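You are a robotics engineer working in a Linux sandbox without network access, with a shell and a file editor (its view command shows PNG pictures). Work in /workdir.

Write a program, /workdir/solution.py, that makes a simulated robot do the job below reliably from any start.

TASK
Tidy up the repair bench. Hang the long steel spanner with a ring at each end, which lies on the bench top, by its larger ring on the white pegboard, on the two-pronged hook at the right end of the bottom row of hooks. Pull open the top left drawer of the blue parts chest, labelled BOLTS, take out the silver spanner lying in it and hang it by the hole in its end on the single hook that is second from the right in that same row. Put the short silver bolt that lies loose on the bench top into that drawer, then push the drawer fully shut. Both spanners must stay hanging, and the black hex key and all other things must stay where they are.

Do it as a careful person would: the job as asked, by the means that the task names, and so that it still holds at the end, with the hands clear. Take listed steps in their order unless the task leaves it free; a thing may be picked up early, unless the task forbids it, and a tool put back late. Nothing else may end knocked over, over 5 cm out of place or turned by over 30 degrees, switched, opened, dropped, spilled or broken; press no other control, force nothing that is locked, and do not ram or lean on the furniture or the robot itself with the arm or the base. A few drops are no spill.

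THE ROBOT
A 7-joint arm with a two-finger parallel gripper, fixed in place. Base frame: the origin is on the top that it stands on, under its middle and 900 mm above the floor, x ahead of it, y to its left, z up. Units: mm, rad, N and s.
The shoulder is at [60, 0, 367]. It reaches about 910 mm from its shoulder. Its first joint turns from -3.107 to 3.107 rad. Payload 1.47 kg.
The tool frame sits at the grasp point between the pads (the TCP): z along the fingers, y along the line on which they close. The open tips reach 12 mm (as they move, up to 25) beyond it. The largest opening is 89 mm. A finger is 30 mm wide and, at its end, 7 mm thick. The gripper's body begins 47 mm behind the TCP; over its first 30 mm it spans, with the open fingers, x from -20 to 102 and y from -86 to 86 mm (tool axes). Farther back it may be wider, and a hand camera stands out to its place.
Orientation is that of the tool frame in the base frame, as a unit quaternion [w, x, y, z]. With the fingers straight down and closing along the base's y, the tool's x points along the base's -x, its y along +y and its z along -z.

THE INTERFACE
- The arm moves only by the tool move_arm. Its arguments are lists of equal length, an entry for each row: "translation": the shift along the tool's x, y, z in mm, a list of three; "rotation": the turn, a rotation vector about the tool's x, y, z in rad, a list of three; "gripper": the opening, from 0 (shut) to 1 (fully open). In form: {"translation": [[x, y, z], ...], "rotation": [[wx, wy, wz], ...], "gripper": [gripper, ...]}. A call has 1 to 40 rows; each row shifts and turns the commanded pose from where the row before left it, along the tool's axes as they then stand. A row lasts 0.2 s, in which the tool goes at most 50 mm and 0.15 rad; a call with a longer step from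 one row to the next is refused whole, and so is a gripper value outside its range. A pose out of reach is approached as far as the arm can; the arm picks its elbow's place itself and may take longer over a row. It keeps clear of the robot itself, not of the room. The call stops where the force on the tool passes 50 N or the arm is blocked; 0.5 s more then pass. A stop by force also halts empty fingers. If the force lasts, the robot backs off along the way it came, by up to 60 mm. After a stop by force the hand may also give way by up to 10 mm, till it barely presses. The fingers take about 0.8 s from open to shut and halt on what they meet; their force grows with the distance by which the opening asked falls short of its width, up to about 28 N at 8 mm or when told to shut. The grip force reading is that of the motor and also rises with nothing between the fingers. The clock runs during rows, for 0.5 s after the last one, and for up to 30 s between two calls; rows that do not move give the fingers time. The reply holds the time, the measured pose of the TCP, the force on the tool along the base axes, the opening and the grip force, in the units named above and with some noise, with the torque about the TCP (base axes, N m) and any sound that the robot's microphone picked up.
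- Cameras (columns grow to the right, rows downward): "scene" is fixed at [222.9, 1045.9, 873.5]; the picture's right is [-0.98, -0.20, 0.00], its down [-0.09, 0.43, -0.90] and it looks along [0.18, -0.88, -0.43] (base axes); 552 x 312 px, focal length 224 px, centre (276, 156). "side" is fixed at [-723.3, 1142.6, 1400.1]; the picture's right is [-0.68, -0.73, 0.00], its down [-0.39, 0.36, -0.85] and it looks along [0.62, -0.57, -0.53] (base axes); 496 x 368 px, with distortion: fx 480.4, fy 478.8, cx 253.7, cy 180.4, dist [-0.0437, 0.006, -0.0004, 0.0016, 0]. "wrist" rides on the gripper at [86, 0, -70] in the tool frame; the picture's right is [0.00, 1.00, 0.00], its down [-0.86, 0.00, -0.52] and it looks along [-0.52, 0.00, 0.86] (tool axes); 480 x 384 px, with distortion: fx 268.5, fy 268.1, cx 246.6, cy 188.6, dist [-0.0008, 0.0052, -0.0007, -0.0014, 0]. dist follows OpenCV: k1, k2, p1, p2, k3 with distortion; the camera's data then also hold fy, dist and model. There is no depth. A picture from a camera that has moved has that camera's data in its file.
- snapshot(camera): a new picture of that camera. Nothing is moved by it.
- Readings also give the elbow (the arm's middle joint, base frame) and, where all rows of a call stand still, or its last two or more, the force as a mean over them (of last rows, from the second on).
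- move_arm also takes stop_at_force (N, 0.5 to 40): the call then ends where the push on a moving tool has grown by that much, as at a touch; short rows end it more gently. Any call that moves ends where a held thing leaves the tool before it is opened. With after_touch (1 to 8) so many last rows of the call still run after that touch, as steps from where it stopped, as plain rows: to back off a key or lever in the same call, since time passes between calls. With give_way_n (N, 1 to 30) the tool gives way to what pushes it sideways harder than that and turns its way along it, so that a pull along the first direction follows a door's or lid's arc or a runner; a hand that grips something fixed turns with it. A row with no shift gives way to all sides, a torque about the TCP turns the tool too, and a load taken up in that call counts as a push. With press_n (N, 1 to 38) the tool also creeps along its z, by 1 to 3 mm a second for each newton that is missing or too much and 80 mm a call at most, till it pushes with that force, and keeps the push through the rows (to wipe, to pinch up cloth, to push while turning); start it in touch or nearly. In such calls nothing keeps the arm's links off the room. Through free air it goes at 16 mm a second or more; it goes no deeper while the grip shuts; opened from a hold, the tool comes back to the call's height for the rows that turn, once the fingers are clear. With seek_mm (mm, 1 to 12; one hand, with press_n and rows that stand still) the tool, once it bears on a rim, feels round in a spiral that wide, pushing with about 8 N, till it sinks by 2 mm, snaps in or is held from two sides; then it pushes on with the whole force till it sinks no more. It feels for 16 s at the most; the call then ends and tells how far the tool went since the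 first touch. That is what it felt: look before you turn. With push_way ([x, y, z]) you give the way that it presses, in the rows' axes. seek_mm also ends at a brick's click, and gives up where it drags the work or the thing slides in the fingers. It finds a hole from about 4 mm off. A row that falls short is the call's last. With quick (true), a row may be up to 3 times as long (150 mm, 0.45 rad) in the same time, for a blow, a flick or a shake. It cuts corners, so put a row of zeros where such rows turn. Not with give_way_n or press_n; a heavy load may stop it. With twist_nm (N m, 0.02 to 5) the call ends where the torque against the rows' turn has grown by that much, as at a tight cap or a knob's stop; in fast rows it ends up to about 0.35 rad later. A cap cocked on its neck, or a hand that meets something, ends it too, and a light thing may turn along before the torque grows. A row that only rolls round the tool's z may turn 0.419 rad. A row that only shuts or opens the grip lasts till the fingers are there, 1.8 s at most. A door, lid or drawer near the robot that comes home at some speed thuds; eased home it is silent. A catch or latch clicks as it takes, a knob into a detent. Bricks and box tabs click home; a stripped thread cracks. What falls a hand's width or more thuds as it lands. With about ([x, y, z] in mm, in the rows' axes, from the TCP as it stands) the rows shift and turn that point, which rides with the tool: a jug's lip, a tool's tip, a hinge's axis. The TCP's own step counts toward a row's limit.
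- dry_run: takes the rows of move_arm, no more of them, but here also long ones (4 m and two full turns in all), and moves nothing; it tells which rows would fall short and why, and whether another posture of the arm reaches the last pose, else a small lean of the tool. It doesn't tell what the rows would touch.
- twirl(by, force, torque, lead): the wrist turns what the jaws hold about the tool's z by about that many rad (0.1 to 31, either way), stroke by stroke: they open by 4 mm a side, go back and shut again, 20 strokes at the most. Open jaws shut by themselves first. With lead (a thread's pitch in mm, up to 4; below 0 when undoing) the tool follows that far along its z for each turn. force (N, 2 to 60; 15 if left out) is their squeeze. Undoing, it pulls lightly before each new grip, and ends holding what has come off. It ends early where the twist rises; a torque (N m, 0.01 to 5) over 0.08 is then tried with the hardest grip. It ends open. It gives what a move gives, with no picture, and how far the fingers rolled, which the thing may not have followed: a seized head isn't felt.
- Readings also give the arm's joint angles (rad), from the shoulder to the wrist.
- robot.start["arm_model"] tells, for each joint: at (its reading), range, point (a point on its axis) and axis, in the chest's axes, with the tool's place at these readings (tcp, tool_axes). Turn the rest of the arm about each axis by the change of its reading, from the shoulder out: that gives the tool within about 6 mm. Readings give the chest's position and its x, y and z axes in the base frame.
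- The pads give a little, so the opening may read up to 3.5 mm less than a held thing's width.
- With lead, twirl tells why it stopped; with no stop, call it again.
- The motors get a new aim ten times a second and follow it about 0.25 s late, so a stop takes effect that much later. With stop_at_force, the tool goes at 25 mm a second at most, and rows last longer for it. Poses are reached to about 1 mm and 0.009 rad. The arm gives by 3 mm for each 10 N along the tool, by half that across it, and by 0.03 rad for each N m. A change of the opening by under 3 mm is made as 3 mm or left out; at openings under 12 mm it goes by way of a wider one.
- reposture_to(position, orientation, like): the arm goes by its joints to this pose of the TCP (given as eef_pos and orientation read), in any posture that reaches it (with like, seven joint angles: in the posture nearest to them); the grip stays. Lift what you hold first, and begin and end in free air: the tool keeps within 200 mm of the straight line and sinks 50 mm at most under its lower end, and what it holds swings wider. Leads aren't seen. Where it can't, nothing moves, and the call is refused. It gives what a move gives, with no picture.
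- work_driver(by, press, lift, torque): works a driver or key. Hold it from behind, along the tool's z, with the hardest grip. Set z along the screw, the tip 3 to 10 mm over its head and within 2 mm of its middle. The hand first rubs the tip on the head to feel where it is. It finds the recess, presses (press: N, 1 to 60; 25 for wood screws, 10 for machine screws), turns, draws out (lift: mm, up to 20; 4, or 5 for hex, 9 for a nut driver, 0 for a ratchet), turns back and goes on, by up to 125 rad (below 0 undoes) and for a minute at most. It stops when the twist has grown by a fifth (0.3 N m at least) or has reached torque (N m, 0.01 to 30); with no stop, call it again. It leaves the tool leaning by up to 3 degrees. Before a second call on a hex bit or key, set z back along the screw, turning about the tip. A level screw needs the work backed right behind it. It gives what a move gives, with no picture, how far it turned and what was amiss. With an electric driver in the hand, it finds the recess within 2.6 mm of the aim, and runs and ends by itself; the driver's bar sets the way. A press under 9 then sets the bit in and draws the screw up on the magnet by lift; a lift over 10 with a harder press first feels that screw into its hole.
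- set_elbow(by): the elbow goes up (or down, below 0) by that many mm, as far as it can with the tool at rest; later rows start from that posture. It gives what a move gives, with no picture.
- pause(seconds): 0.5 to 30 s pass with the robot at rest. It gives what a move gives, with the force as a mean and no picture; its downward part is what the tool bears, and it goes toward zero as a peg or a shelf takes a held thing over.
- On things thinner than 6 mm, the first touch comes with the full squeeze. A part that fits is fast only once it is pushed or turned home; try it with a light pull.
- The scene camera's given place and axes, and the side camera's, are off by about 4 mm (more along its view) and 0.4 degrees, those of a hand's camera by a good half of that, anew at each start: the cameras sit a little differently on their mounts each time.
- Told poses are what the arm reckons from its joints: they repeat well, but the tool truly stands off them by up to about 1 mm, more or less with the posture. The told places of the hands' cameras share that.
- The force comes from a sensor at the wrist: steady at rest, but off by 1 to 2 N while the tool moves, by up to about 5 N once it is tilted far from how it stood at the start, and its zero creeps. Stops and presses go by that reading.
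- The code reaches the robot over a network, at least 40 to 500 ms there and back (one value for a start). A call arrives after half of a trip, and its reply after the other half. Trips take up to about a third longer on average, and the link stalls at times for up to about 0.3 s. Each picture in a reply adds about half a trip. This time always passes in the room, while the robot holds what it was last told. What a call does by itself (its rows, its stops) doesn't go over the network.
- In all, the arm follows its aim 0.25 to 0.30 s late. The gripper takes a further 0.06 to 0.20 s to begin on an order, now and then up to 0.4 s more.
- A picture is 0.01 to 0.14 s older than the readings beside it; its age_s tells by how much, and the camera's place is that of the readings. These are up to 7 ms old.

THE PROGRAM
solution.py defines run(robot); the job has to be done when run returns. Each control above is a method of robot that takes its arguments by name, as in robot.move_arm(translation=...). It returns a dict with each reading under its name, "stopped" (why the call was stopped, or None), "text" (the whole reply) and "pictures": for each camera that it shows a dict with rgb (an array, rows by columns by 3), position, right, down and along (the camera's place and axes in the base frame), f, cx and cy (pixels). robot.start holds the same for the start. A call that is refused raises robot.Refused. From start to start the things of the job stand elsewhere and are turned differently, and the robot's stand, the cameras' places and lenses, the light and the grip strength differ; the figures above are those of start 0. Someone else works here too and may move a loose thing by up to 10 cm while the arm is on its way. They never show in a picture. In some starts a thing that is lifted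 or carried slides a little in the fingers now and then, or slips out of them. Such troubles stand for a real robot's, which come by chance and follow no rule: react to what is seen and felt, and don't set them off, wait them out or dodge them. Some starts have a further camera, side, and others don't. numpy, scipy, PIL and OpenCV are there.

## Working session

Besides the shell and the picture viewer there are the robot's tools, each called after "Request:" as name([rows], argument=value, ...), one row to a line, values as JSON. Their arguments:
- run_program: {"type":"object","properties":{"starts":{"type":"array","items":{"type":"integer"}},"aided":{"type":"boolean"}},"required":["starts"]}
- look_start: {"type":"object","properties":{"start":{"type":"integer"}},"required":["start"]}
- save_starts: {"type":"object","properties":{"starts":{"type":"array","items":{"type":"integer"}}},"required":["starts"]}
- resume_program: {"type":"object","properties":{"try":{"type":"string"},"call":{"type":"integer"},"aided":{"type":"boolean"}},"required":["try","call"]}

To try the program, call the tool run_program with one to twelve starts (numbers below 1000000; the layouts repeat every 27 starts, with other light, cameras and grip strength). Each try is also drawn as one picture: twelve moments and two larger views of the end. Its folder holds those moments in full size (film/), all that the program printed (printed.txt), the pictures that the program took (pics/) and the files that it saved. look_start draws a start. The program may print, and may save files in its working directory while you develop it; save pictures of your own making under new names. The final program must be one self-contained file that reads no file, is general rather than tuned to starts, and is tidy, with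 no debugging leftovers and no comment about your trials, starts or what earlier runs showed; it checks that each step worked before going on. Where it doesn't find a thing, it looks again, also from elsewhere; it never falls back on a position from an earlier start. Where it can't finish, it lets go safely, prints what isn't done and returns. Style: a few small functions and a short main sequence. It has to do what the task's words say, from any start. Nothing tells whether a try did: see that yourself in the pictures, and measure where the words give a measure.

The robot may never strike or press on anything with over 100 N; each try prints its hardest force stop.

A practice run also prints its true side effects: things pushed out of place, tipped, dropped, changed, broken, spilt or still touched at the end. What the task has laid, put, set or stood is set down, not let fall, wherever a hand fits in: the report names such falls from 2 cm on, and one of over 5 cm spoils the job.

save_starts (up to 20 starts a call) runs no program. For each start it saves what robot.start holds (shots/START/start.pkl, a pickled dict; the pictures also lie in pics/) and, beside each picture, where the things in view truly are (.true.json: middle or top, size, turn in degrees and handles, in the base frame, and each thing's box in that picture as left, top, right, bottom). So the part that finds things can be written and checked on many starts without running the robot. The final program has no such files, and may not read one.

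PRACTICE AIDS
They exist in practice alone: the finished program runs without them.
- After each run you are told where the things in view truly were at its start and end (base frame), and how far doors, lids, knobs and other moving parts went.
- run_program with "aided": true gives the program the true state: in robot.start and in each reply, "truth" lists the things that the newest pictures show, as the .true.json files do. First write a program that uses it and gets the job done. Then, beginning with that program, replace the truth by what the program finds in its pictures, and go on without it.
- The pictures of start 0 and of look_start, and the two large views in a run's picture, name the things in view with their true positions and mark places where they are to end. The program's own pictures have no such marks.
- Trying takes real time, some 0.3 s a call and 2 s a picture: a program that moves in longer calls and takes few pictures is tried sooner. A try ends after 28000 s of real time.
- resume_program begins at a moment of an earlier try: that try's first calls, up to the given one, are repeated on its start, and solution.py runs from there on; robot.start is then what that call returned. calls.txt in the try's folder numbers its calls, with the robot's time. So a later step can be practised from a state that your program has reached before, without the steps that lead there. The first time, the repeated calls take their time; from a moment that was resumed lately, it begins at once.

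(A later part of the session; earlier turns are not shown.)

Request:
run_program(starts=[108,109,110,111,112,113,114,115,116,117])

```text
start 108: the program ran to its end; ended at 468 s after 177 calls; force stops 0; side effects: none; picture: runs/021_start108/film.png
truly, at the start (base frame, mm): 19 mm ring spanner middle [339.0, 298.0, 3.0], turned -135.0 degrees; bottom right pegboard hook top [532.0, 8.0, 723.0], turned -135.0 degrees; bolts drawer middle [442.0, 4.0, 297.0], slid to 0.0 (shut 0.0, open 120.0); spanner middle [424.0, 21.0, 284.0], turned -135.0 degrees; bottom third pegboard hook top [717.0, 182.0, 723.0], turned -135.0 degrees; axle bolt middle [369.0, 429.0, 9.0], turned 95.0 degrees; bolts drawer top [428.0, 18.0, 278.0], turned -135.0 degrees; inner tube box middle [657.0, 121.0, 588.0], turned -135.0 degrees; 13 mm ring spanner middle [537.0, 3.0, 854.0], turned -135.0 degrees; nuts drawer middle [304.0, -134.0, 297.0], slid to 0.0 (shut 0.0, open 120.0); caps drawer middle [442.0, 4.0, 207.0], slid to 0.0 (shut 0.0, open 120.0); 15 mm ring spanner middle [663.0, 129.0, 848.0], turned -135.0 degrees; brake pads box middle [742.0, 206.0, 558.0], turned -135.0 degrees; links drawer middle [304.0, -134.0, 207.0], slid to 0.0 (shut 0.0, open 120.0)
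truly, at the end (base frame, mm): 19 mm ring spanner middle [522.0, 2.0, 634.0], turned 47.0 degrees; bottom right pegboard hook top [532.0, 8.0, 723.0], turned -135.0 degrees; bolts drawer middle [442.0, 4.0, 297.0], slid to 0.0 (shut 0.0, open 120.0); spanner middle [702.0, 195.0, 642.0], turned 155.0 degrees; bottom third pegboard hook top [717.0, 182.0, 723.0], turned -135.0 degrees; axle bolt middle [436.0, 7.0, 289.0], turned 104.0 degrees; bolts drawer top [428.0, 18.0, 278.0], turned -135.0 degrees; caps drawer middle [442.0, 4.0, 207.0], slid to 0.0 (shut 0.0, open 120.0); nuts drawer middle [304.0, -134.0, 297.0], slid to 0.0 (shut 0.0, open 120.0); links drawer middle [304.0, -134.0, 207.0], slid to 0.0 (shut 0.0, open 120.0); spokes drawer middle [442.0, 4.0, 117.0], slid to 0.0 (shut 0.0, open 120.0); pads drawer middle [304.0, -134.0, 117.0], slid to 0.0 (shut 0.0, open 120.0); stem spacer middle [421.0, 25.0, 16.0], turned -27.0 degrees; spacers drawer middle [442.0, 4.0, 28.0], slid to 0.0 (shut 0.0, open 120.0); stem spacer middle [385.0, -11.0, 16.0], turned -30.0 degrees; stem spacer middle [456.0, 60.0, 16.0], turned -60.0 degrees
truly, parts that move: bolts drawer slides from 0 (shut) to 120 (open) mm: 0 at the start, 0 to 120 on the way, 0 at the end; nuts drawer slides from 0 (shut) to 120 (open) mm: 0 at the start, 0 to 0 on the way, 0 at the end; caps drawer slides from 0 (shut) to 120 (open) mm: 0 at the start, 0 to 0 on the way, 0 at the end; links drawer slides from 0 (shut) to 120 (open) mm: 0 at the start, 0 to 0 on the way, 0 at the end; spokes drawer slides from 0 (shut) to 120 (open) mm: 0 at the start, 0 to 0 on the way, 0 at the end; spacers drawer slides from 0 (shut) to 120 (open) mm: 0 at the start, 0 to 0 on the way, 0 at the end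; pads drawer slides from 0 (shut) to 120 (open) mm: 0 at the start, 0 to 0 on the way, 0 at the end; bearings drawer slides from 0 (shut) to 120 (open) mm: 0 at the start, 0 to 0 on the way, 0 at the end
Trouble: the bolt does not show where it was
The bench is tidy.

start 109: the program ran to its end; ended at 597 s after 238 calls; force stops 0; side effects: none; picture: runs/021_start109/film.png
truly, at the start (base frame, mm): 19 mm ring spanner middle [300.0, 79.0, 3.0], turned 0.0 degrees; bottom right pegboard hook top [368.0, 421.0, 723.0], turned 0.0 degrees; bolts drawer middle [435.0, 360.0, 297.0], slid to 0.0 (shut 0.0, open 120.0); spanner middle [436.0, 335.0, 284.0], turned 0.0 degrees; bottom third pegboard hook top [114.0, 428.0, 723.0], turned 0.0 degrees; axle bolt middle [257.0, 264.0, 9.0], turned -26.0 degrees; inner tube box middle [200.0, 429.0, 588.0], turned 0.0 degrees
truly, at the end (base frame, mm): 19 mm ring spanner middle [359.0, 418.0, 634.0], turned -179.0 degrees; bottom right pegboard hook top [368.0, 421.0, 723.0], turned 0.0 degrees; bolts drawer middle [435.0, 360.0, 297.0], slid to 0.0 (shut 0.0, open 120.0); spanner middle [114.0, 408.0, 642.0], turned -97.0 degrees; bottom third pegboard hook top [114.0, 428.0, 723.0], turned 0.0 degrees; axle bolt middle [441.0, 327.0, 289.0], turned 91.0 degrees; caps drawer middle [435.0, 360.0, 207.0], slid to 0.0 (shut 0.0, open 120.0); nuts drawer middle [630.0, 360.0, 297.0], slid to 0.0 (shut 0.0, open 120.0); links drawer middle [630.0, 360.0, 207.0], slid to 0.0 (shut 0.0, open 120.0); spokes drawer middle [435.0, 360.0, 117.0], slid to 0.0 (shut 0.0, open 120.0); pads drawer middle [630.0, 360.0, 117.0], slid to 0.0 (shut 0.0, open 120.0); stem spacer middle [435.0,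 330.0, 16.0], turned 108.0 degrees; spacers drawer middle [435.0, 360.0, 28.0], slid to 0.0 (shut 0.0, open 120.0); stem spacer middle [385.0, 330.0, 16.0], turned 75.0 degrees; stem spacer middle [485.0, 330.0, 16.0], turned 105.0 degrees; inner tube box middle [200.0, 429.0, 588.0], turned 0.0 degrees
truly, parts that move: bolts drawer slides from 0 (shut) to 120 (open) mm: 0 at the start, 0 to 120 on the way, 0 at the end; caps drawer slides from 0 (shut) to 120 (open) mm: 0 at the start, 0 to 0 on the way, 0 at the end; spokes drawer slides from 0 (shut) to 120 (open) mm: 0 at the start, 0 to 0 on the way, 0 at the end; nuts drawer slides from 0 (shut) to 120 (open) mm: 0 at the start, 0 to 0 on the way, 0 at the end; spacers drawer slides from 0 (shut) to 120 (open) mm: 0 at the start, 0 to 0 on the way, 0 at the end; links drawer slides from 0 (shut) to 120 (open) mm: 0 at the start, 0 to 0 on the way, 0 at the end; pads drawer slides from 0 (shut) to 120 (open) mm: 0 at the start, 0 to 0 on the way, 0 at the end; bearings drawer slides from 0 (shut) to 120 (open) mm: 0 at the start, 0 to 0 on the way, 0 at the end
Trouble: the ring spanner slipped out of the fingers
Trouble: a finger landed on something beside the silver spanner
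Trouble: the bolt was not found
The bench is tidy.

start 110: the program ran to its end; ended at 479 s after 157 calls; force stops 0; side effects: none; picture: runs/021_start110/film.png
truly, at the start (base frame, mm): 19 mm ring spanner middle [339.0, -368.0, 3.0], turned -45.0 degrees; bottom right pegboard hook top [629.0, -175.0, 723.0], turned -45.0 degrees; bolts drawer middle [633.0, -265.0, 297.0], slid to 0.0 (shut 0.0, open 120.0); bottom third pegboard hook top [454.0, 10.0, 723.0], turned -45.0 degrees; axle bolt middle [260.0, -364.0, 9.0], turned -11.0 degrees; brake pads box middle [431.0, 35.0, 558.0], turned -45.0 degrees; inner tube box middle [515.0, -50.0, 588.0], turned -45.0 degrees; 10 mm ring spanner middle [292.0, 171.0, 662.0], turned -45.0 degrees; patches box middle [233.0, 233.0, 541.0], turned -45.0 degrees; 15 mm ring spanner middle [508.0, -44.0, 848.0], turned -45.0 degrees; 17 mm ring spanner middle [234.0, 220.0, 842.0], turned -45.0 degrees; 13 mm ring spanner middle [634.0, -170.0, 854.0], turned -45.0 degrees
truly, at the end (base frame, mm): 19 mm ring spanner middle [622.0, -169.0, 634.0], turned 132.0 degrees; bottom right pegboard hook top [629.0, -175.0, 723.0], turned -45.0 degrees; bolts drawer middle [633.0, -265.0, 297.0], slid to 0.0 (shut 0.0, open 120.0); spanner middle [440.0, -5.0, 642.0], turned -136.0 degrees; bottom third pegboard hook top [454.0, 10.0, 723.0], turned -45.0 degrees; axle bolt middle [621.0, -279.0, 289.0], turned 15.0 degrees; caps drawer middle [633.0, -265.0, 207.0], slid to 0.0 (shut 0.0, open 120.0); nuts drawer middle [771.0, -403.0, 297.0], slid to 0.0 (shut 0.0, open 120.0); links drawer middle [771.0, -403.0, 207.0], slid to 0.0 (shut 0.0, open 120.0); spokes drawer middle [633.0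, -265.0, 117.0], slid to 0.0 (shut 0.0, open 120.0); pads drawer middle [771.0, -403.0, 117.0], slid to 0.0 (shut 0.0, open 120.0); stem spacer middle [612.0, -286.0, 16.0], turned 63.0 degrees; spacers drawer middle [633.0, -265.0, 28.0], slid to 0.0 (shut 0.0, open 120.0); stem spacer middle [576.0, -251.0, 16.0], turned 30.0 degrees; stem spacer middle [647.0, -322.0, 16.0], turned 60.0 degrees; inner tube box middle [515.0, -50.0, 588.0], turned -45.0 degrees
truly, parts that move: bolts drawer slides from 0 (shut) to 120 (open) mm: 0 at the start, 0 to 120 on the way, 0 at the end; caps drawer slides from 0 (shut) to 120 (open) mm: 0 at the start, 0 to 0 on the way, 0 at the end; spokes drawer slides from 0 (shut) to 120 (open) mm: 0 at the start, 0 to 0 on the way, 0 at the end; nuts drawer slides from 0 (shut) to 120 (open) mm: 0 at the start, 0 to 0 on the way, 0 at the end; spacers drawer slides from 0 (shut) to 120 (open) mm: 0 at the start, 0 to 0 on the way, 0 at the end; links drawer slides from 0 (shut) to 120 (open) mm: 0 at the start, 0 to 0 on the way, 0 at the end; pads drawer slides from 0 (shut) to 120 (open) mm: 0 at the start, 0 to 0 on the way, 0 at the end; bearings drawer slides from 0 (shut) to 120 (open) mm: 0 at the start, 0 to 0 on the way, 0 at the end
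The bench is tidy.

start 111: the program ran to its end; ended at 433 s after 173 calls; force stops 0; side effects: none; picture: runs/021_start111/film.png
truly, at the start (base frame, mm): 19 mm ring spanner middle [450.0, -29.0, 3.0], turned 180.0 degrees; bottom right pegboard hook top [382.0, -371.0, 723.0], turned -180.0 degrees; bolts drawer middle [315.0, -310.0, 297.0], slid to 0.0 (shut 0.0, open 120.0); spanner middle [314.0, -285.0, 284.0], turned -180.0 degrees; bottom third pegboard hook top [636.0, -378.0, 723.0], turned -180.0 degrees; axle bolt middle [579.0, -10.0, 9.0], turned 108.0 degrees; bolts drawer top [315.0, -290.0, 278.0], turned -180.0 degrees
truly, at the end (base frame, mm): 19 mm ring spanner middle [372.0, -370.0, 634.0], turned -3.0 degrees; bottom right pegboard hook top [382.0, -371.0, 723.0], turned -180.0 degrees; bolts drawer middle [315.0, -310.0, 297.0], slid to 0.0 (shut 0.0, open 120.0); spanner middle [636.0, -359.0, 642.0], turned 81.0 degrees; bottom third pegboard hook top [636.0, -378.0, 723.0], turned -180.0 degrees; axle bolt middle [316.0, -292.0, 289.0], turned 60.0 degrees; bolts drawer top [315.0, -290.0, 278.0], turned -180.0 degrees; caps drawer middle [315.0, -310.0, 207.0], slid to 0.0 (shut 0.0, open 120.0); nuts drawer middle [120.0, -310.0, 297.0], slid to 0.0 (shut 0.0, open 120.0); links drawer middle [120.0, -310.0, 207.0], slid to 0.0 (shut 0.0, open 120.0); spokes drawer middle [315.0, -310.0, 117.0], slid to 0.0 (shut 0.0, open 120.0); pads drawer middle [120.0, -310.0, 117.0], slid to 0.0 (shut 0.0, open 120.0); stem spacer middle [315.0, -280.0, 16.0], turned -72.0 degrees; spacers drawer middle [315.0, -310.0, 28.0], slid to 0.0 (shut 0.0, open 120.0); stem spacer middle [265.0, -280.0, 16.0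], turned -75.0 degrees; stem spacer middle [365.0, -280.0, 16.0], turned -105.0 degrees
truly, parts that move: bolts drawer slides from 0 (shut) to 120 (open) mm: 0 at the start, 0 to 120 on the way, 0 at the end; caps drawer slides from 0 (shut) to 120 (open) mm: 0 at the start, 0 to 0 on the way, 0 at the end; spokes drawer slides from 0 (shut) to 120 (open) mm: 0 at the start, 0 to 0 on the way, 0 at the end; spacers drawer slides from 0 (shut) to 120 (open) mm: 0 at the start, 0 to 0 on the way, 0 at the end; pads drawer slides from 0 (shut) to 120 (open) mm: 0 at the start, 0 to 0 on the way, 0 at the end; links drawer slides from 0 (shut) to 120 (open) mm: 0 at the start, 0 to 0 on the way, 0 at the end; bearings drawer slides from 0 (shut) to 120 (open) mm: 0 at the start, 0 to 0 on the way, 0 at the end; nuts drawer slides from 0 (shut) to 120 (open) mm: 0 at the start, 0 to 0 on the way, 0 at the end
The bench is tidy.

start 112: the program ran to its end; ended at 786 s after 284 calls; force stops 0; side effects: ring spanner was dropped, not set down; picture: runs/021_start112/film.png
truly, at the start (base frame, mm): 19 mm ring spanner middle [268.0, -156.0, 3.0], turned -45.0 degrees; bottom right pegboard hook top [558.0, 37.0, 723.0], turned -45.0 degrees; bolts drawer middle [562.0, -53.0, 297.0], slid to 0.0 (shut 0.0, open 120.0); bottom third pegboard hook top [383.0, 222.0, 723.0], turned -45.0 degrees; axle bolt middle [149.0, -173.0, 9.0], turned 177.0 degrees; inner tube box middle [445.0, 162.0, 588.0], turned -45.0 degrees; brake pads box middle [360.0, 247.0, 558.0], turned -45.0 degrees; 13 mm ring spanner middle [563.0, 42.0, 854.0], turned -45.0 degrees; 15 mm ring spanner middle [437.0, 168.0, 848.0], turned -45.0 degrees; caps drawer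 middle [562.0, -53.0, 207.0], slid to 0.0 (shut 0.0, open 120.0); nuts drawer middle [700.0, -191.0, 297.0], slid to 0.0 (shut 0.0, open 120.0)
truly, at the end (base frame, mm): 19 mm ring spanner middle [550.0, 43.0, 634.0], turned 138.0 degrees; bottom right pegboard hook top [558.0, 37.0, 723.0], turned -45.0 degrees; bolts drawer middle [562.0, -53.0, 297.0], slid to 0.0 (shut 0.0, open 120.0); spanner middle [369.0, 207.0, 642.0], turned -135.0 degrees; bottom third pegboard hook top [383.0, 222.0, 723.0], turned -45.0 degrees; axle bolt middle [550.0, -66.0, 289.0], turned -165.0 degrees; caps drawer middle [562.0, -53.0, 207.0], slid to 0.0 (shut 0.0, open 120.0); nuts drawer middle [700.0, -191.0, 297.0], slid to 0.0 (shut 0.0, open 120.0); links drawer middle [700.0, -191.0, 207.0], slid to 0.0 (shut 0.0, open 120.0); spokes drawer middle [562.0, -53.0, 117.0], slid to 0.0 (shut 0.0, open 120.0); pads drawer middle [700.0, -191.0, 117.0], slid to 0.0 (shut 0.0, open 120.0); stem spacer middle [541.0, -74.0, 16.0], turned 63.0 degrees; inner tube box middle [445.0, 162.0, 588.0], turned -45.0 degrees; spacers drawer middle [562.0, -53.0, 28.0], slid to 0.0 (shut 0.0, open 120.0); stem spacer middle [506.0, -39.0, 16.0], turned 30.0 degrees; stem spacer middle [576.0, -110.0, 16.0], turned 60.0 degrees
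truly, parts that move: bolts drawer slides from 0 (shut) to 120 (open) mm: 0 at the start, 0 to 120 on the way, 0 at the end; caps drawer slides from 0 (shut) to 120 (open) mm: 0 at the start, 0 to 0 on the way, 0 at the end; nuts drawer slides from 0 (shut) to 120 (open) mm: 0 at the start, 0 to 0 on the way, 0 at the end; spokes drawer slides from 0 (shut) to 120 (open) mm: 0 at the start, 0 to 0 on the way, 0 at the end; spacers drawer slides from 0 (shut) to 120 (open) mm: 0 at the start, 0 to 0 on the way, 0 at the end; links drawer slides from 0 (shut) to 120 (open) mm: 0 at the start, 0 to 0 on the way, 0 at the end; pads drawer slides from 0 (shut) to 120 (open) mm: 0 at the start, 0 to 0 on the way, 0 at the end; bearings drawer slides from 0 (shut) to 120 (open) mm: 0 at the start, 0 to 0 on the way, 0 at the end
Trouble: the ring spanner slipped out of the fingers
Trouble: the ring spanner slipped out of the fingers
Trouble: the ring spanner slipped out of the fingers
Trouble: the ring spanner slipped out of the fingers
The bench is tidy.

start 113: the program ran to its end; ended at 428 s after 168 calls; force stops 0; side effects: none; picture: runs/021_start113/film.png
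truly, at the start (base frame, mm): 19 mm ring spanner middle [339.0, 298.0, 3.0], turned -135.0 degrees; bottom right pegboard hook top [532.0, 8.0, 723.0], turned -135.0 degrees; bolts drawer middle [442.0, 4.0, 297.0], slid to 0.0 (shut 0.0, open 120.0); bottom third pegboard hook top [717.0, 182.0, 723.0], turned -135.0 degrees; axle bolt middle [367.0, 472.0, 9.0], turned -53.0 degrees; nuts drawer middle [304.0, -134.0, 297.0], slid to 0.0 (shut 0.0, open 120.0); 13 mm ring spanner middle [537.0, 3.0, 854.0], turned -135.0 degrees; inner tube box middle [657.0, 121.0, 588.0], turned -135.0 degrees; links drawer middle [304.0, -134.0, 207.0], slid to 0.0 (shut 0.0, open 120.0); caps drawer middle [442.0, 4.0, 207.0], slid to 0.0 (shut 0.0, open 120.0); washers drawer middle [166.0, -272.0, 297.0], slid to 0.0 (shut 0.0, open 120.0)
truly, at the end (base frame, mm): 19 mm ring spanner middle [524.0, 2.0, 634.0], turned 49.0 degrees; bottom right pegboard hook top [532.0, 8.0, 723.0], turned -135.0 degrees; bolts drawer middle [442.0, 4.0, 297.0], slid to 0.0 (shut 0.0, open 120.0); spanner middle [702.0, 197.0, 642.0], turned 142.0 degrees; bottom third pegboard hook top [717.0, 182.0, 723.0], turned -135.0 degrees; axle bolt middle [420.0, 30.0, 289.0], turned -76.0 degrees; caps drawer middle [442.0, 4.0, 207.0], slid to 0.0 (shut 0.0, open 120.0); nuts drawer middle [304.0, -134.0, 297.0], slid to 0.0 (shut 0.0, open 120.0); links drawer middle [304.0, -134.0, 207.0], slid to 0.0 (shut 0.0, open 120.0); spokes drawer middle [442.0, 4.0, 117.0], slid to 0.0 (shut 0.0, open 120.0); pads drawer middle [304.0, -134.0, 117.0], slid to 0.0 (shut 0.0, open 120.0); stem spacer middle [421.0, 25.0, 16.0], turned -27.0 degrees; spacers drawer middle [442.0, 4.0, 28.0],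 slid to 0.0 (shut 0.0, open 120.0); stem spacer middle [456.0, 60.0, 16.0], turned -60.0 degrees; stem spacer middle [385.0, -11.0, 16.0], turned -30.0 degrees; inner tube box middle [657.0, 121.0, 588.0], turned -135.0 degrees
truly, parts that move: bolts drawer slides from 0 (shut) to 120 (open) mm: 0 at the start, 0 to 120 on the way, 0 at the end; nuts drawer slides from 0 (shut) to 120 (open) mm: 0 at the start, 0 to 0 on the way, 0 at the end; links drawer slides from 0 (shut) to 120 (open) mm: 0 at the start, 0 to 0 on the way, 0 at the end; caps drawer slides from 0 (shut) to 120 (open) mm: 0 at the start, 0 to 0 on the way, 0 at the end; washers drawer slides from 0 (shut) to 120 (open) mm: 0 at the start, 0 to 0 on the way, 0 at the end; spokes drawer slides from 0 (shut) to 120 (open) mm: 0 at the start, 0 to 0 on the way, 0 at the end; spacers drawer slides from 0 (shut) to 120 (open) mm: 0 at the start, 0 to 0 on the way, 0 at the end; pads drawer slides from 0 (shut) to 120 (open) mm: 0 at the start, 0 to 0 on the way, 0 at the end
The bench is tidy.

start 114: the program ran to its end; ended at 411 s after 166 calls; force stops 0; side effects: none; picture: runs/021_start114/film.png
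truly, at the start (base frame, mm): 19 mm ring spanner middle [339.0, 298.0, 3.0], turned -135.0 degrees; bottom right pegboard hook top [532.0, 8.0, 723.0], turned -135.0 degrees; bolts drawer middle [442.0, 4.0, 297.0], slid to 0.0 (shut 0.0, open 120.0); bottom third pegboard hook top [717.0, 182.0, 723.0], turned -135.0 degrees; axle bolt middle [465.0, 481.0, 9.0], turned 36.0 degrees; inner tube box middle [657.0, 121.0, 588.0], turned -135.0 degrees; 13 mm ring spanner middle [537.0, 3.0, 854.0], turned -135.0 degrees; nuts drawer middle [304.0, -134.0, 297.0], slid to 0.0 (shut 0.0, open 120.0); caps drawer middle [442.0, 4.0, 207.0], slid to 0.0 (shut 0.0, open 120.0); 15 mm ring spanner middle [663.0, 129.0, 848.0], turned -135.0 degrees; brake pads box middle [742.0, 206.0, 558.0], turned -135.0 degrees; links drawer middle [304.0, -134.0, 207.0], slid to 0.0 (shut 0.0, open 120.0)
truly, at the end (base frame, mm): 19 mm ring spanner middle [524.0, 2.0, 634.0], turned 46.0 degrees; bottom right pegboard hook top [532.0, 8.0, 723.0], turned -135.0 degrees; bolts drawer middle [442.0, 4.0, 297.0], slid to -0.0 (shut 0.0, open 120.0); spanner middle [704.0, 195.0, 641.0], turned 137.0 degrees; bottom third pegboard hook top [717.0, 182.0, 723.0], turned -135.0 degrees; axle bolt middle [437.0, 8.0, 289.0], turned 104.0 degrees; caps drawer middle [442.0, 4.0, 207.0], slid to 0.0 (shut 0.0, open 120.0); nuts drawer middle [304.0, -134.0, 297.0], slid to 0.0 (shut 0.0, open 120.0); links drawer middle [304.0, -134.0, 207.0], slid to 0.0 (shut 0.0, open 120.0); spokes drawer middle [442.0, 4.0, 117.0], slid to 0.0 (shut 0.0, open 120.0); pads drawer middle [304.0, -134.0, 117.0], slid to 0.0 (shut 0.0, open 120.0); stem spacer middle [421.0, 25.0, 16.0], turned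 -27.0 degrees; spacers drawer middle [442.0, 4.0, 28.0], slid to 0.0 (shut 0.0, open 120.0); stem spacer middle [456.0, 60.0, 16.0], turned -60.0 degrees; stem spacer middle [385.0, -11.0, 16.0], turned -30.0 degrees; inner tube box middle [657.0, 121.0, 588.0], turned -135.0 degrees
truly, parts that move: bolts drawer slides from 0 (shut) to 120 (open) mm: 0 at the start, 0 to 120 on the way, -0 at the end; nuts drawer slides from 0 (shut) to 120 (open) mm: 0 at the start, 0 to 0 on the way, 0 at the end; caps drawer slides from 0 (shut) to 120 (open) mm: 0 at the start, 0 to 0 on the way, 0 at the end; links drawer slides from 0 (shut) to 120 (open) mm: 0 at the start, 0 to 0 on the way, 0 at the end; spokes drawer slides from 0 (shut) to 120 (open) mm: 0 at the start, 0 to 0 on the way, 0 at the end; spacers drawer slides from 0 (shut) to 120 (open) mm: 0 at the start, 0 to 0 on the way, 0 at the end; pads drawer slides from 0 (shut) to 120 (open) mm: 0 at the start, 0 to 0 on the way, 0 at the end; bearings drawer slides from 0 (shut) to 120 (open) mm: 0 at the start, 0 to 0 on the way, 0 at the end
The bench is tidy.

start 115: the program ran to its end; ended at 585 s after 212 calls; force stops 0; side effects: none; picture: runs/021_start115/film.png
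truly, at the start (base frame, mm): 19 mm ring spanner middle [339.0, 298.0, 3.0], turned -135.0 degrees; bottom right pegboard hook top [532.0, 8.0, 723.0], turned -135.0 degrees; bolts drawer middle [442.0, 4.0, 297.0], slid to 0.0 (shut 0.0, open 120.0); spanner middle [424.0, 21.0, 284.0], turned -135.0 degrees; bottom third pegboard hook top [717.0, 182.0, 723.0], turned -135.0 degrees; axle bolt middle [347.0, 389.0, 9.0], turned -141.0 degrees; inner tube box middle [657.0, 121.0, 588.0], turned -135.0 degrees; 13 mm ring spanner middle [537.0, 3.0, 854.0], turned -135.0 degrees; nuts drawer middle [304.0, -134.0, 297.0], slid to 0.0 (shut 0.0, open 120.0); caps drawer middle [442.0, 4.0, 207.0], slid to 0.0 (shut 0.0, open 120.0); 15 mm ring spanner middle [663.0, 129.0, 848.0], turned -135.0 degrees; brake pads box middle [742.0, 206.0, 558.0], turned -135.0 degrees; links drawer middle [304.0, -134.0, 207.0], slid to 0.0 (shut 0.0, open 120.0)
truly, at the end (base frame, mm): 19 mm ring spanner middle [524.0, 3.0, 634.0], turned 44.0 degrees; bottom right pegboard hook top [532.0, 8.0, 723.0], turned -135.0 degrees; bolts drawer middle [442.0, 4.0, 297.0], slid to 0.0 (shut 0.0, open 120.0); spanner middle [701.0, 197.0, 642.0], turned 140.0 degrees; bottom third pegboard hook top [717.0, 182.0, 723.0], turned -135.0 degrees; axle bolt middle [429.0, 22.0, 289.0], turned -78.0 degrees; caps drawer middle [442.0, 4.0, 207.0], slid to 0.0 (shut 0.0, open 120.0); nuts drawer middle [304.0, -134.0, 297.0], slid to 0.0 (shut 0.0, open 120.0); links drawer middle [304.0, -134.0, 207.0], slid to 0.0 (shut 0.0, open 120.0); spokes drawer middle [442.0, 4.0, 117.0], slid to 0.0 (shut 0.0, open 120.0); pads drawer middle [304.0, -134.0, 117.0], slid to 0.0 (shut 0.0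, open 120.0); stem spacer middle [421.0, 25.0, 16.0], turned -27.0 degrees; spacers drawer middle [442.0, 4.0, 28.0], slid to 0.0 (shut 0.0, open 120.0); stem spacer middle [456.0, 60.0, 16.0], turned -60.0 degrees; stem spacer middle [385.0, -11.0, 16.0], turned -30.0 degrees; inner tube box middle [657.0, 121.0, 588.0], turned -135.0 degrees
truly, parts that move: bolts drawer slides from 0 (shut) to 120 (open) mm: 0 at the start, 0 to 120 on the way, 0 at the end; nuts drawer slides from 0 (shut) to 120 (open) mm: 0 at the start, 0 to 0 on the way, 0 at the end; caps drawer slides from 0 (shut) to 120 (open) mm: 0 at the start, 0 to 0 on the way, 0 at the end; links drawer slides from 0 (shut) to 120 (open) mm: 0 at the start, 0 to 0 on the way, 0 at the end; spokes drawer slides from 0 (shut) to 120 (open) mm: 0 at the start, 0 to 0 on the way, 0 at the end; spacers drawer slides from 0 (shut) to 120 (open) mm: 0 at the start, 0 to 0 on the way, 0 at the end; pads drawer slides from 0 (shut) to 120 (open) mm: 0 at the start, 0 to 0 on the way, 0 at the end; bearings drawer slides from 0 (shut) to 120 (open) mm: 0 at the start, 0 to 0 on the way, 0 at the end
Trouble: the ring spanner slipped out of the fingers
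Trouble: the ring spanner does not show where it was
The bench is tidy.

start 116: the program ran to its end; ended at 462 s after 169 calls; force stops 0; side effects: none; picture: runs/021_start116/film.png
truly, at the start (base frame, mm): 19 mm ring spanner middle [339.0, 298.0, 3.0], turned -135.0 degrees; bottom right pegboard hook top [532.0, 8.0, 723.0], turned -135.0 degrees; bolts drawer middle [442.0, 4.0, 297.0], slid to 0.0 (shut 0.0, open 120.0); bottom third pegboard hook top [717.0, 182.0, 723.0], turned -135.0 degrees; axle bolt middle [461.0, 374.0, 9.0], turned 124.0 degrees; inner tube box middle [657.0, 121.0, 588.0], turned -135.0 degrees; 13 mm ring spanner middle [537.0, 3.0, 854.0], turned -135.0 degrees; nuts drawer middle [304.0, -134.0, 297.0], slid to 0.0 (shut 0.0, open 120.0); caps drawer middle [442.0, 4.0, 207.0], slid to 0.0 (shut 0.0, open 120.0); 15 mm ring spanner middle [663.0, 129.0, 848.0], turned -135.0 degrees; brake pads box middle [742.0, 206.0, 558.0], turned -135.0 degrees; links drawer middle [304.0, -134.0, 207.0], slid to 0.0 (shut 0.0, open 120.0)
truly, at the end (base frame, mm): 19 mm ring spanner middle [524.0, 2.0, 634.0], turned 44.0 degrees; bottom right pegboard hook top [532.0, 8.0, 723.0], turned -135.0 degrees; bolts drawer middle [442.0, 4.0, 297.0], slid to 0.0 (shut 0.0, open 120.0); spanner middle [703.0, 196.0, 642.0], turned 137.0 degrees; bottom third pegboard hook top [717.0, 182.0, 723.0], turned -135.0 degrees; axle bolt middle [436.0, 8.0, 289.0], turned 104.0 degrees; caps drawer middle [442.0, 4.0, 207.0], slid to 0.0 (shut 0.0, open 120.0); nuts drawer middle [304.0, -134.0, 297.0], slid to 0.0 (shut 0.0, open 120.0); links drawer middle [304.0, -134.0, 207.0], slid to 0.0 (shut 0.0, open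 120.0); spokes drawer middle [442.0, 4.0, 117.0], slid to 0.0 (shut 0.0, open 120.0); pads drawer middle [304.0, -134.0, 117.0], slid to 0.0 (shut 0.0, open 120.0); stem spacer middle [421.0, 25.0, 16.0], turned -27.0 degrees; spacers drawer middle [442.0, 4.0, 28.0], slid to 0.0 (shut 0.0, open 120.0); stem spacer middle [456.0, 60.0, 16.0], turned -60.0 degrees; stem spacer middle [385.0, -11.0, 16.0], turned -30.0 degrees; inner tube box middle [657.0, 121.0, 588.0], turned -135.0 degrees
truly, parts that move: bolts drawer slides from 0 (shut) to 120 (open) mm: 0 at the start, 0 to 120 on the way, 0 at the end; nuts drawer slides from 0 (shut) to 120 (open) mm: 0 at the start, 0 to 0 on the way, 0 at the end; caps drawer slides from 0 (shut) to 120 (open) mm: 0 at the start, 0 to 0 on the way, 0 at the end; links drawer slides from 0 (shut) to 120 (open) mm: 0 at the start, 0 to 0 on the way, 0 at the end; spokes drawer slides from 0 (shut) to 120 (open) mm: 0 at the start, 0 to 0 on the way, 0 at the end; spacers drawer slides from 0 (shut) to 120 (open) mm: 0 at the start, 0 to 0 on the way, 0 at the end; pads drawer slides from 0 (shut) to 120 (open) mm: 0 at the start, 0 to 0 on the way, 0 at the end; bearings drawer slides from 0 (shut) to 120 (open) mm: 0 at the start, 0 to 0 on the way, 0 at the end
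The bench is tidy.

start 117: the program ran to its end; ended at 518 s after 180 calls; force stops 0; side effects: none; picture: runs/021_start117/film.png
truly, at the start (base frame, mm): 19 mm ring spanner middle [79.0, -300.0, 3.0], turned -90.0 degrees; bottom right pegboard hook top [421.0, -368.0, 723.0], turned -90.0 degrees; bolts drawer middle [360.0, -435.0, 297.0], slid to 0.0 (shut 0.0, open 120.0); spanner middle [384.0, -438.0, 284.0], turned -84.0 degrees; bottom third pegboard hook top [428.0, -114.0, 723.0], turned -90.0 degrees; axle bolt middle [230.0, -197.0, 9.0], turned -70.0 degrees; brake pads box middle [429.0, -80.0, 558.0], turned -90.0 degrees; patches box middle [429.0, 200.0, 541.0], turned -90.0 degrees; inner tube box middle [429.0, -200.0, 588.0], turned -90.0 degrees; 17 mm ring spanner middle [421.0, 190.0, 842.0], turned -90.0 degrees; 15 mm ring spanner middle [428.0, -191.0, 848.0], turned -90.0 degrees
truly, at the end (base frame, mm): 19 mm ring spanner middle [420.0, -359.0, 634.0], turned 90.0 degrees; bottom right pegboard hook top [421.0, -368.0, 723.0], turned -90.0 degrees; bolts drawer middle [360.0, -435.0, 297.0], slid to 0.0 (shut 0.0, open 120.0); spanner middle [408.0, -115.0, 642.0], turned -156.0 degrees; bottom third pegboard hook top [428.0, -114.0, 723.0], turned -90.0 degrees; axle bolt middle [342.0, -435.0, 289.0], turned -151.0 degrees; caps drawer middle [360.0, -435.0, 207.0], slid to 0.0 (shut 0.0, open 120.0); nuts drawer middle [360.0, -630.0, 297.0], slid to 0.0 (shut 0.0, open 120.0); links drawer middle [360.0, -630.0, 207.0], slid to 0.0 (shut 0.0, open 120.0); spokes drawer middle [360.0, -435.0, 117.0], slid to 0.0 (shut 0.0, open 120.0); pads drawer middle [360.0, -630.0, 117.0], slid to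 0.0 (shut 0.0, open 120.0); stem spacer middle [330.0, -435.0, 16.0], turned 18.0 degrees; spacers drawer middle [360.0, -435.0, 28.0], slid to 0.0 (shut 0.0, open 120.0); stem spacer middle [330.0, -385.0, 16.0], turned -15.0 degrees; stem spacer middle [330.0, -485.0, 16.0], turned 15.0 degrees; inner tube box middle [429.0, -200.0, 588.0], turned -90.0 degrees
truly, parts that move: bolts drawer slides from 0 (shut) to 120 (open) mm: 0 at the start, 0 to 120 on the way, 0 at the end; caps drawer slides from 0 (shut) to 120 (open) mm: 0 at the start, 0 to 0 on the way, 0 at the end; spokes drawer slides from 0 (shut) to 120 (open) mm: 0 at the start, 0 to 0 on the way, 0 at the end; nuts drawer slides from 0 (shut) to 120 (open) mm: 0 at the start, 0 to 0 on the way, 0 at the end; spacers drawer slides from 0 (shut) to 120 (open) mm: 0 at the start, 0 to 0 on the way, 0 at the end; links drawer slides from 0 (shut) to 120 (open) mm: 0 at the start, 0 to 0 on the way, 0 at the end; pads drawer slides from 0 (shut) to 120 (open) mm: 0 at the start, 0 to 0 on the way, 0 at the end; bearings drawer slides from 0 (shut) to 120 (open) mm: 0 at the start, 0 to 0 on the way, 0 at the end
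The bench is tidy.
```

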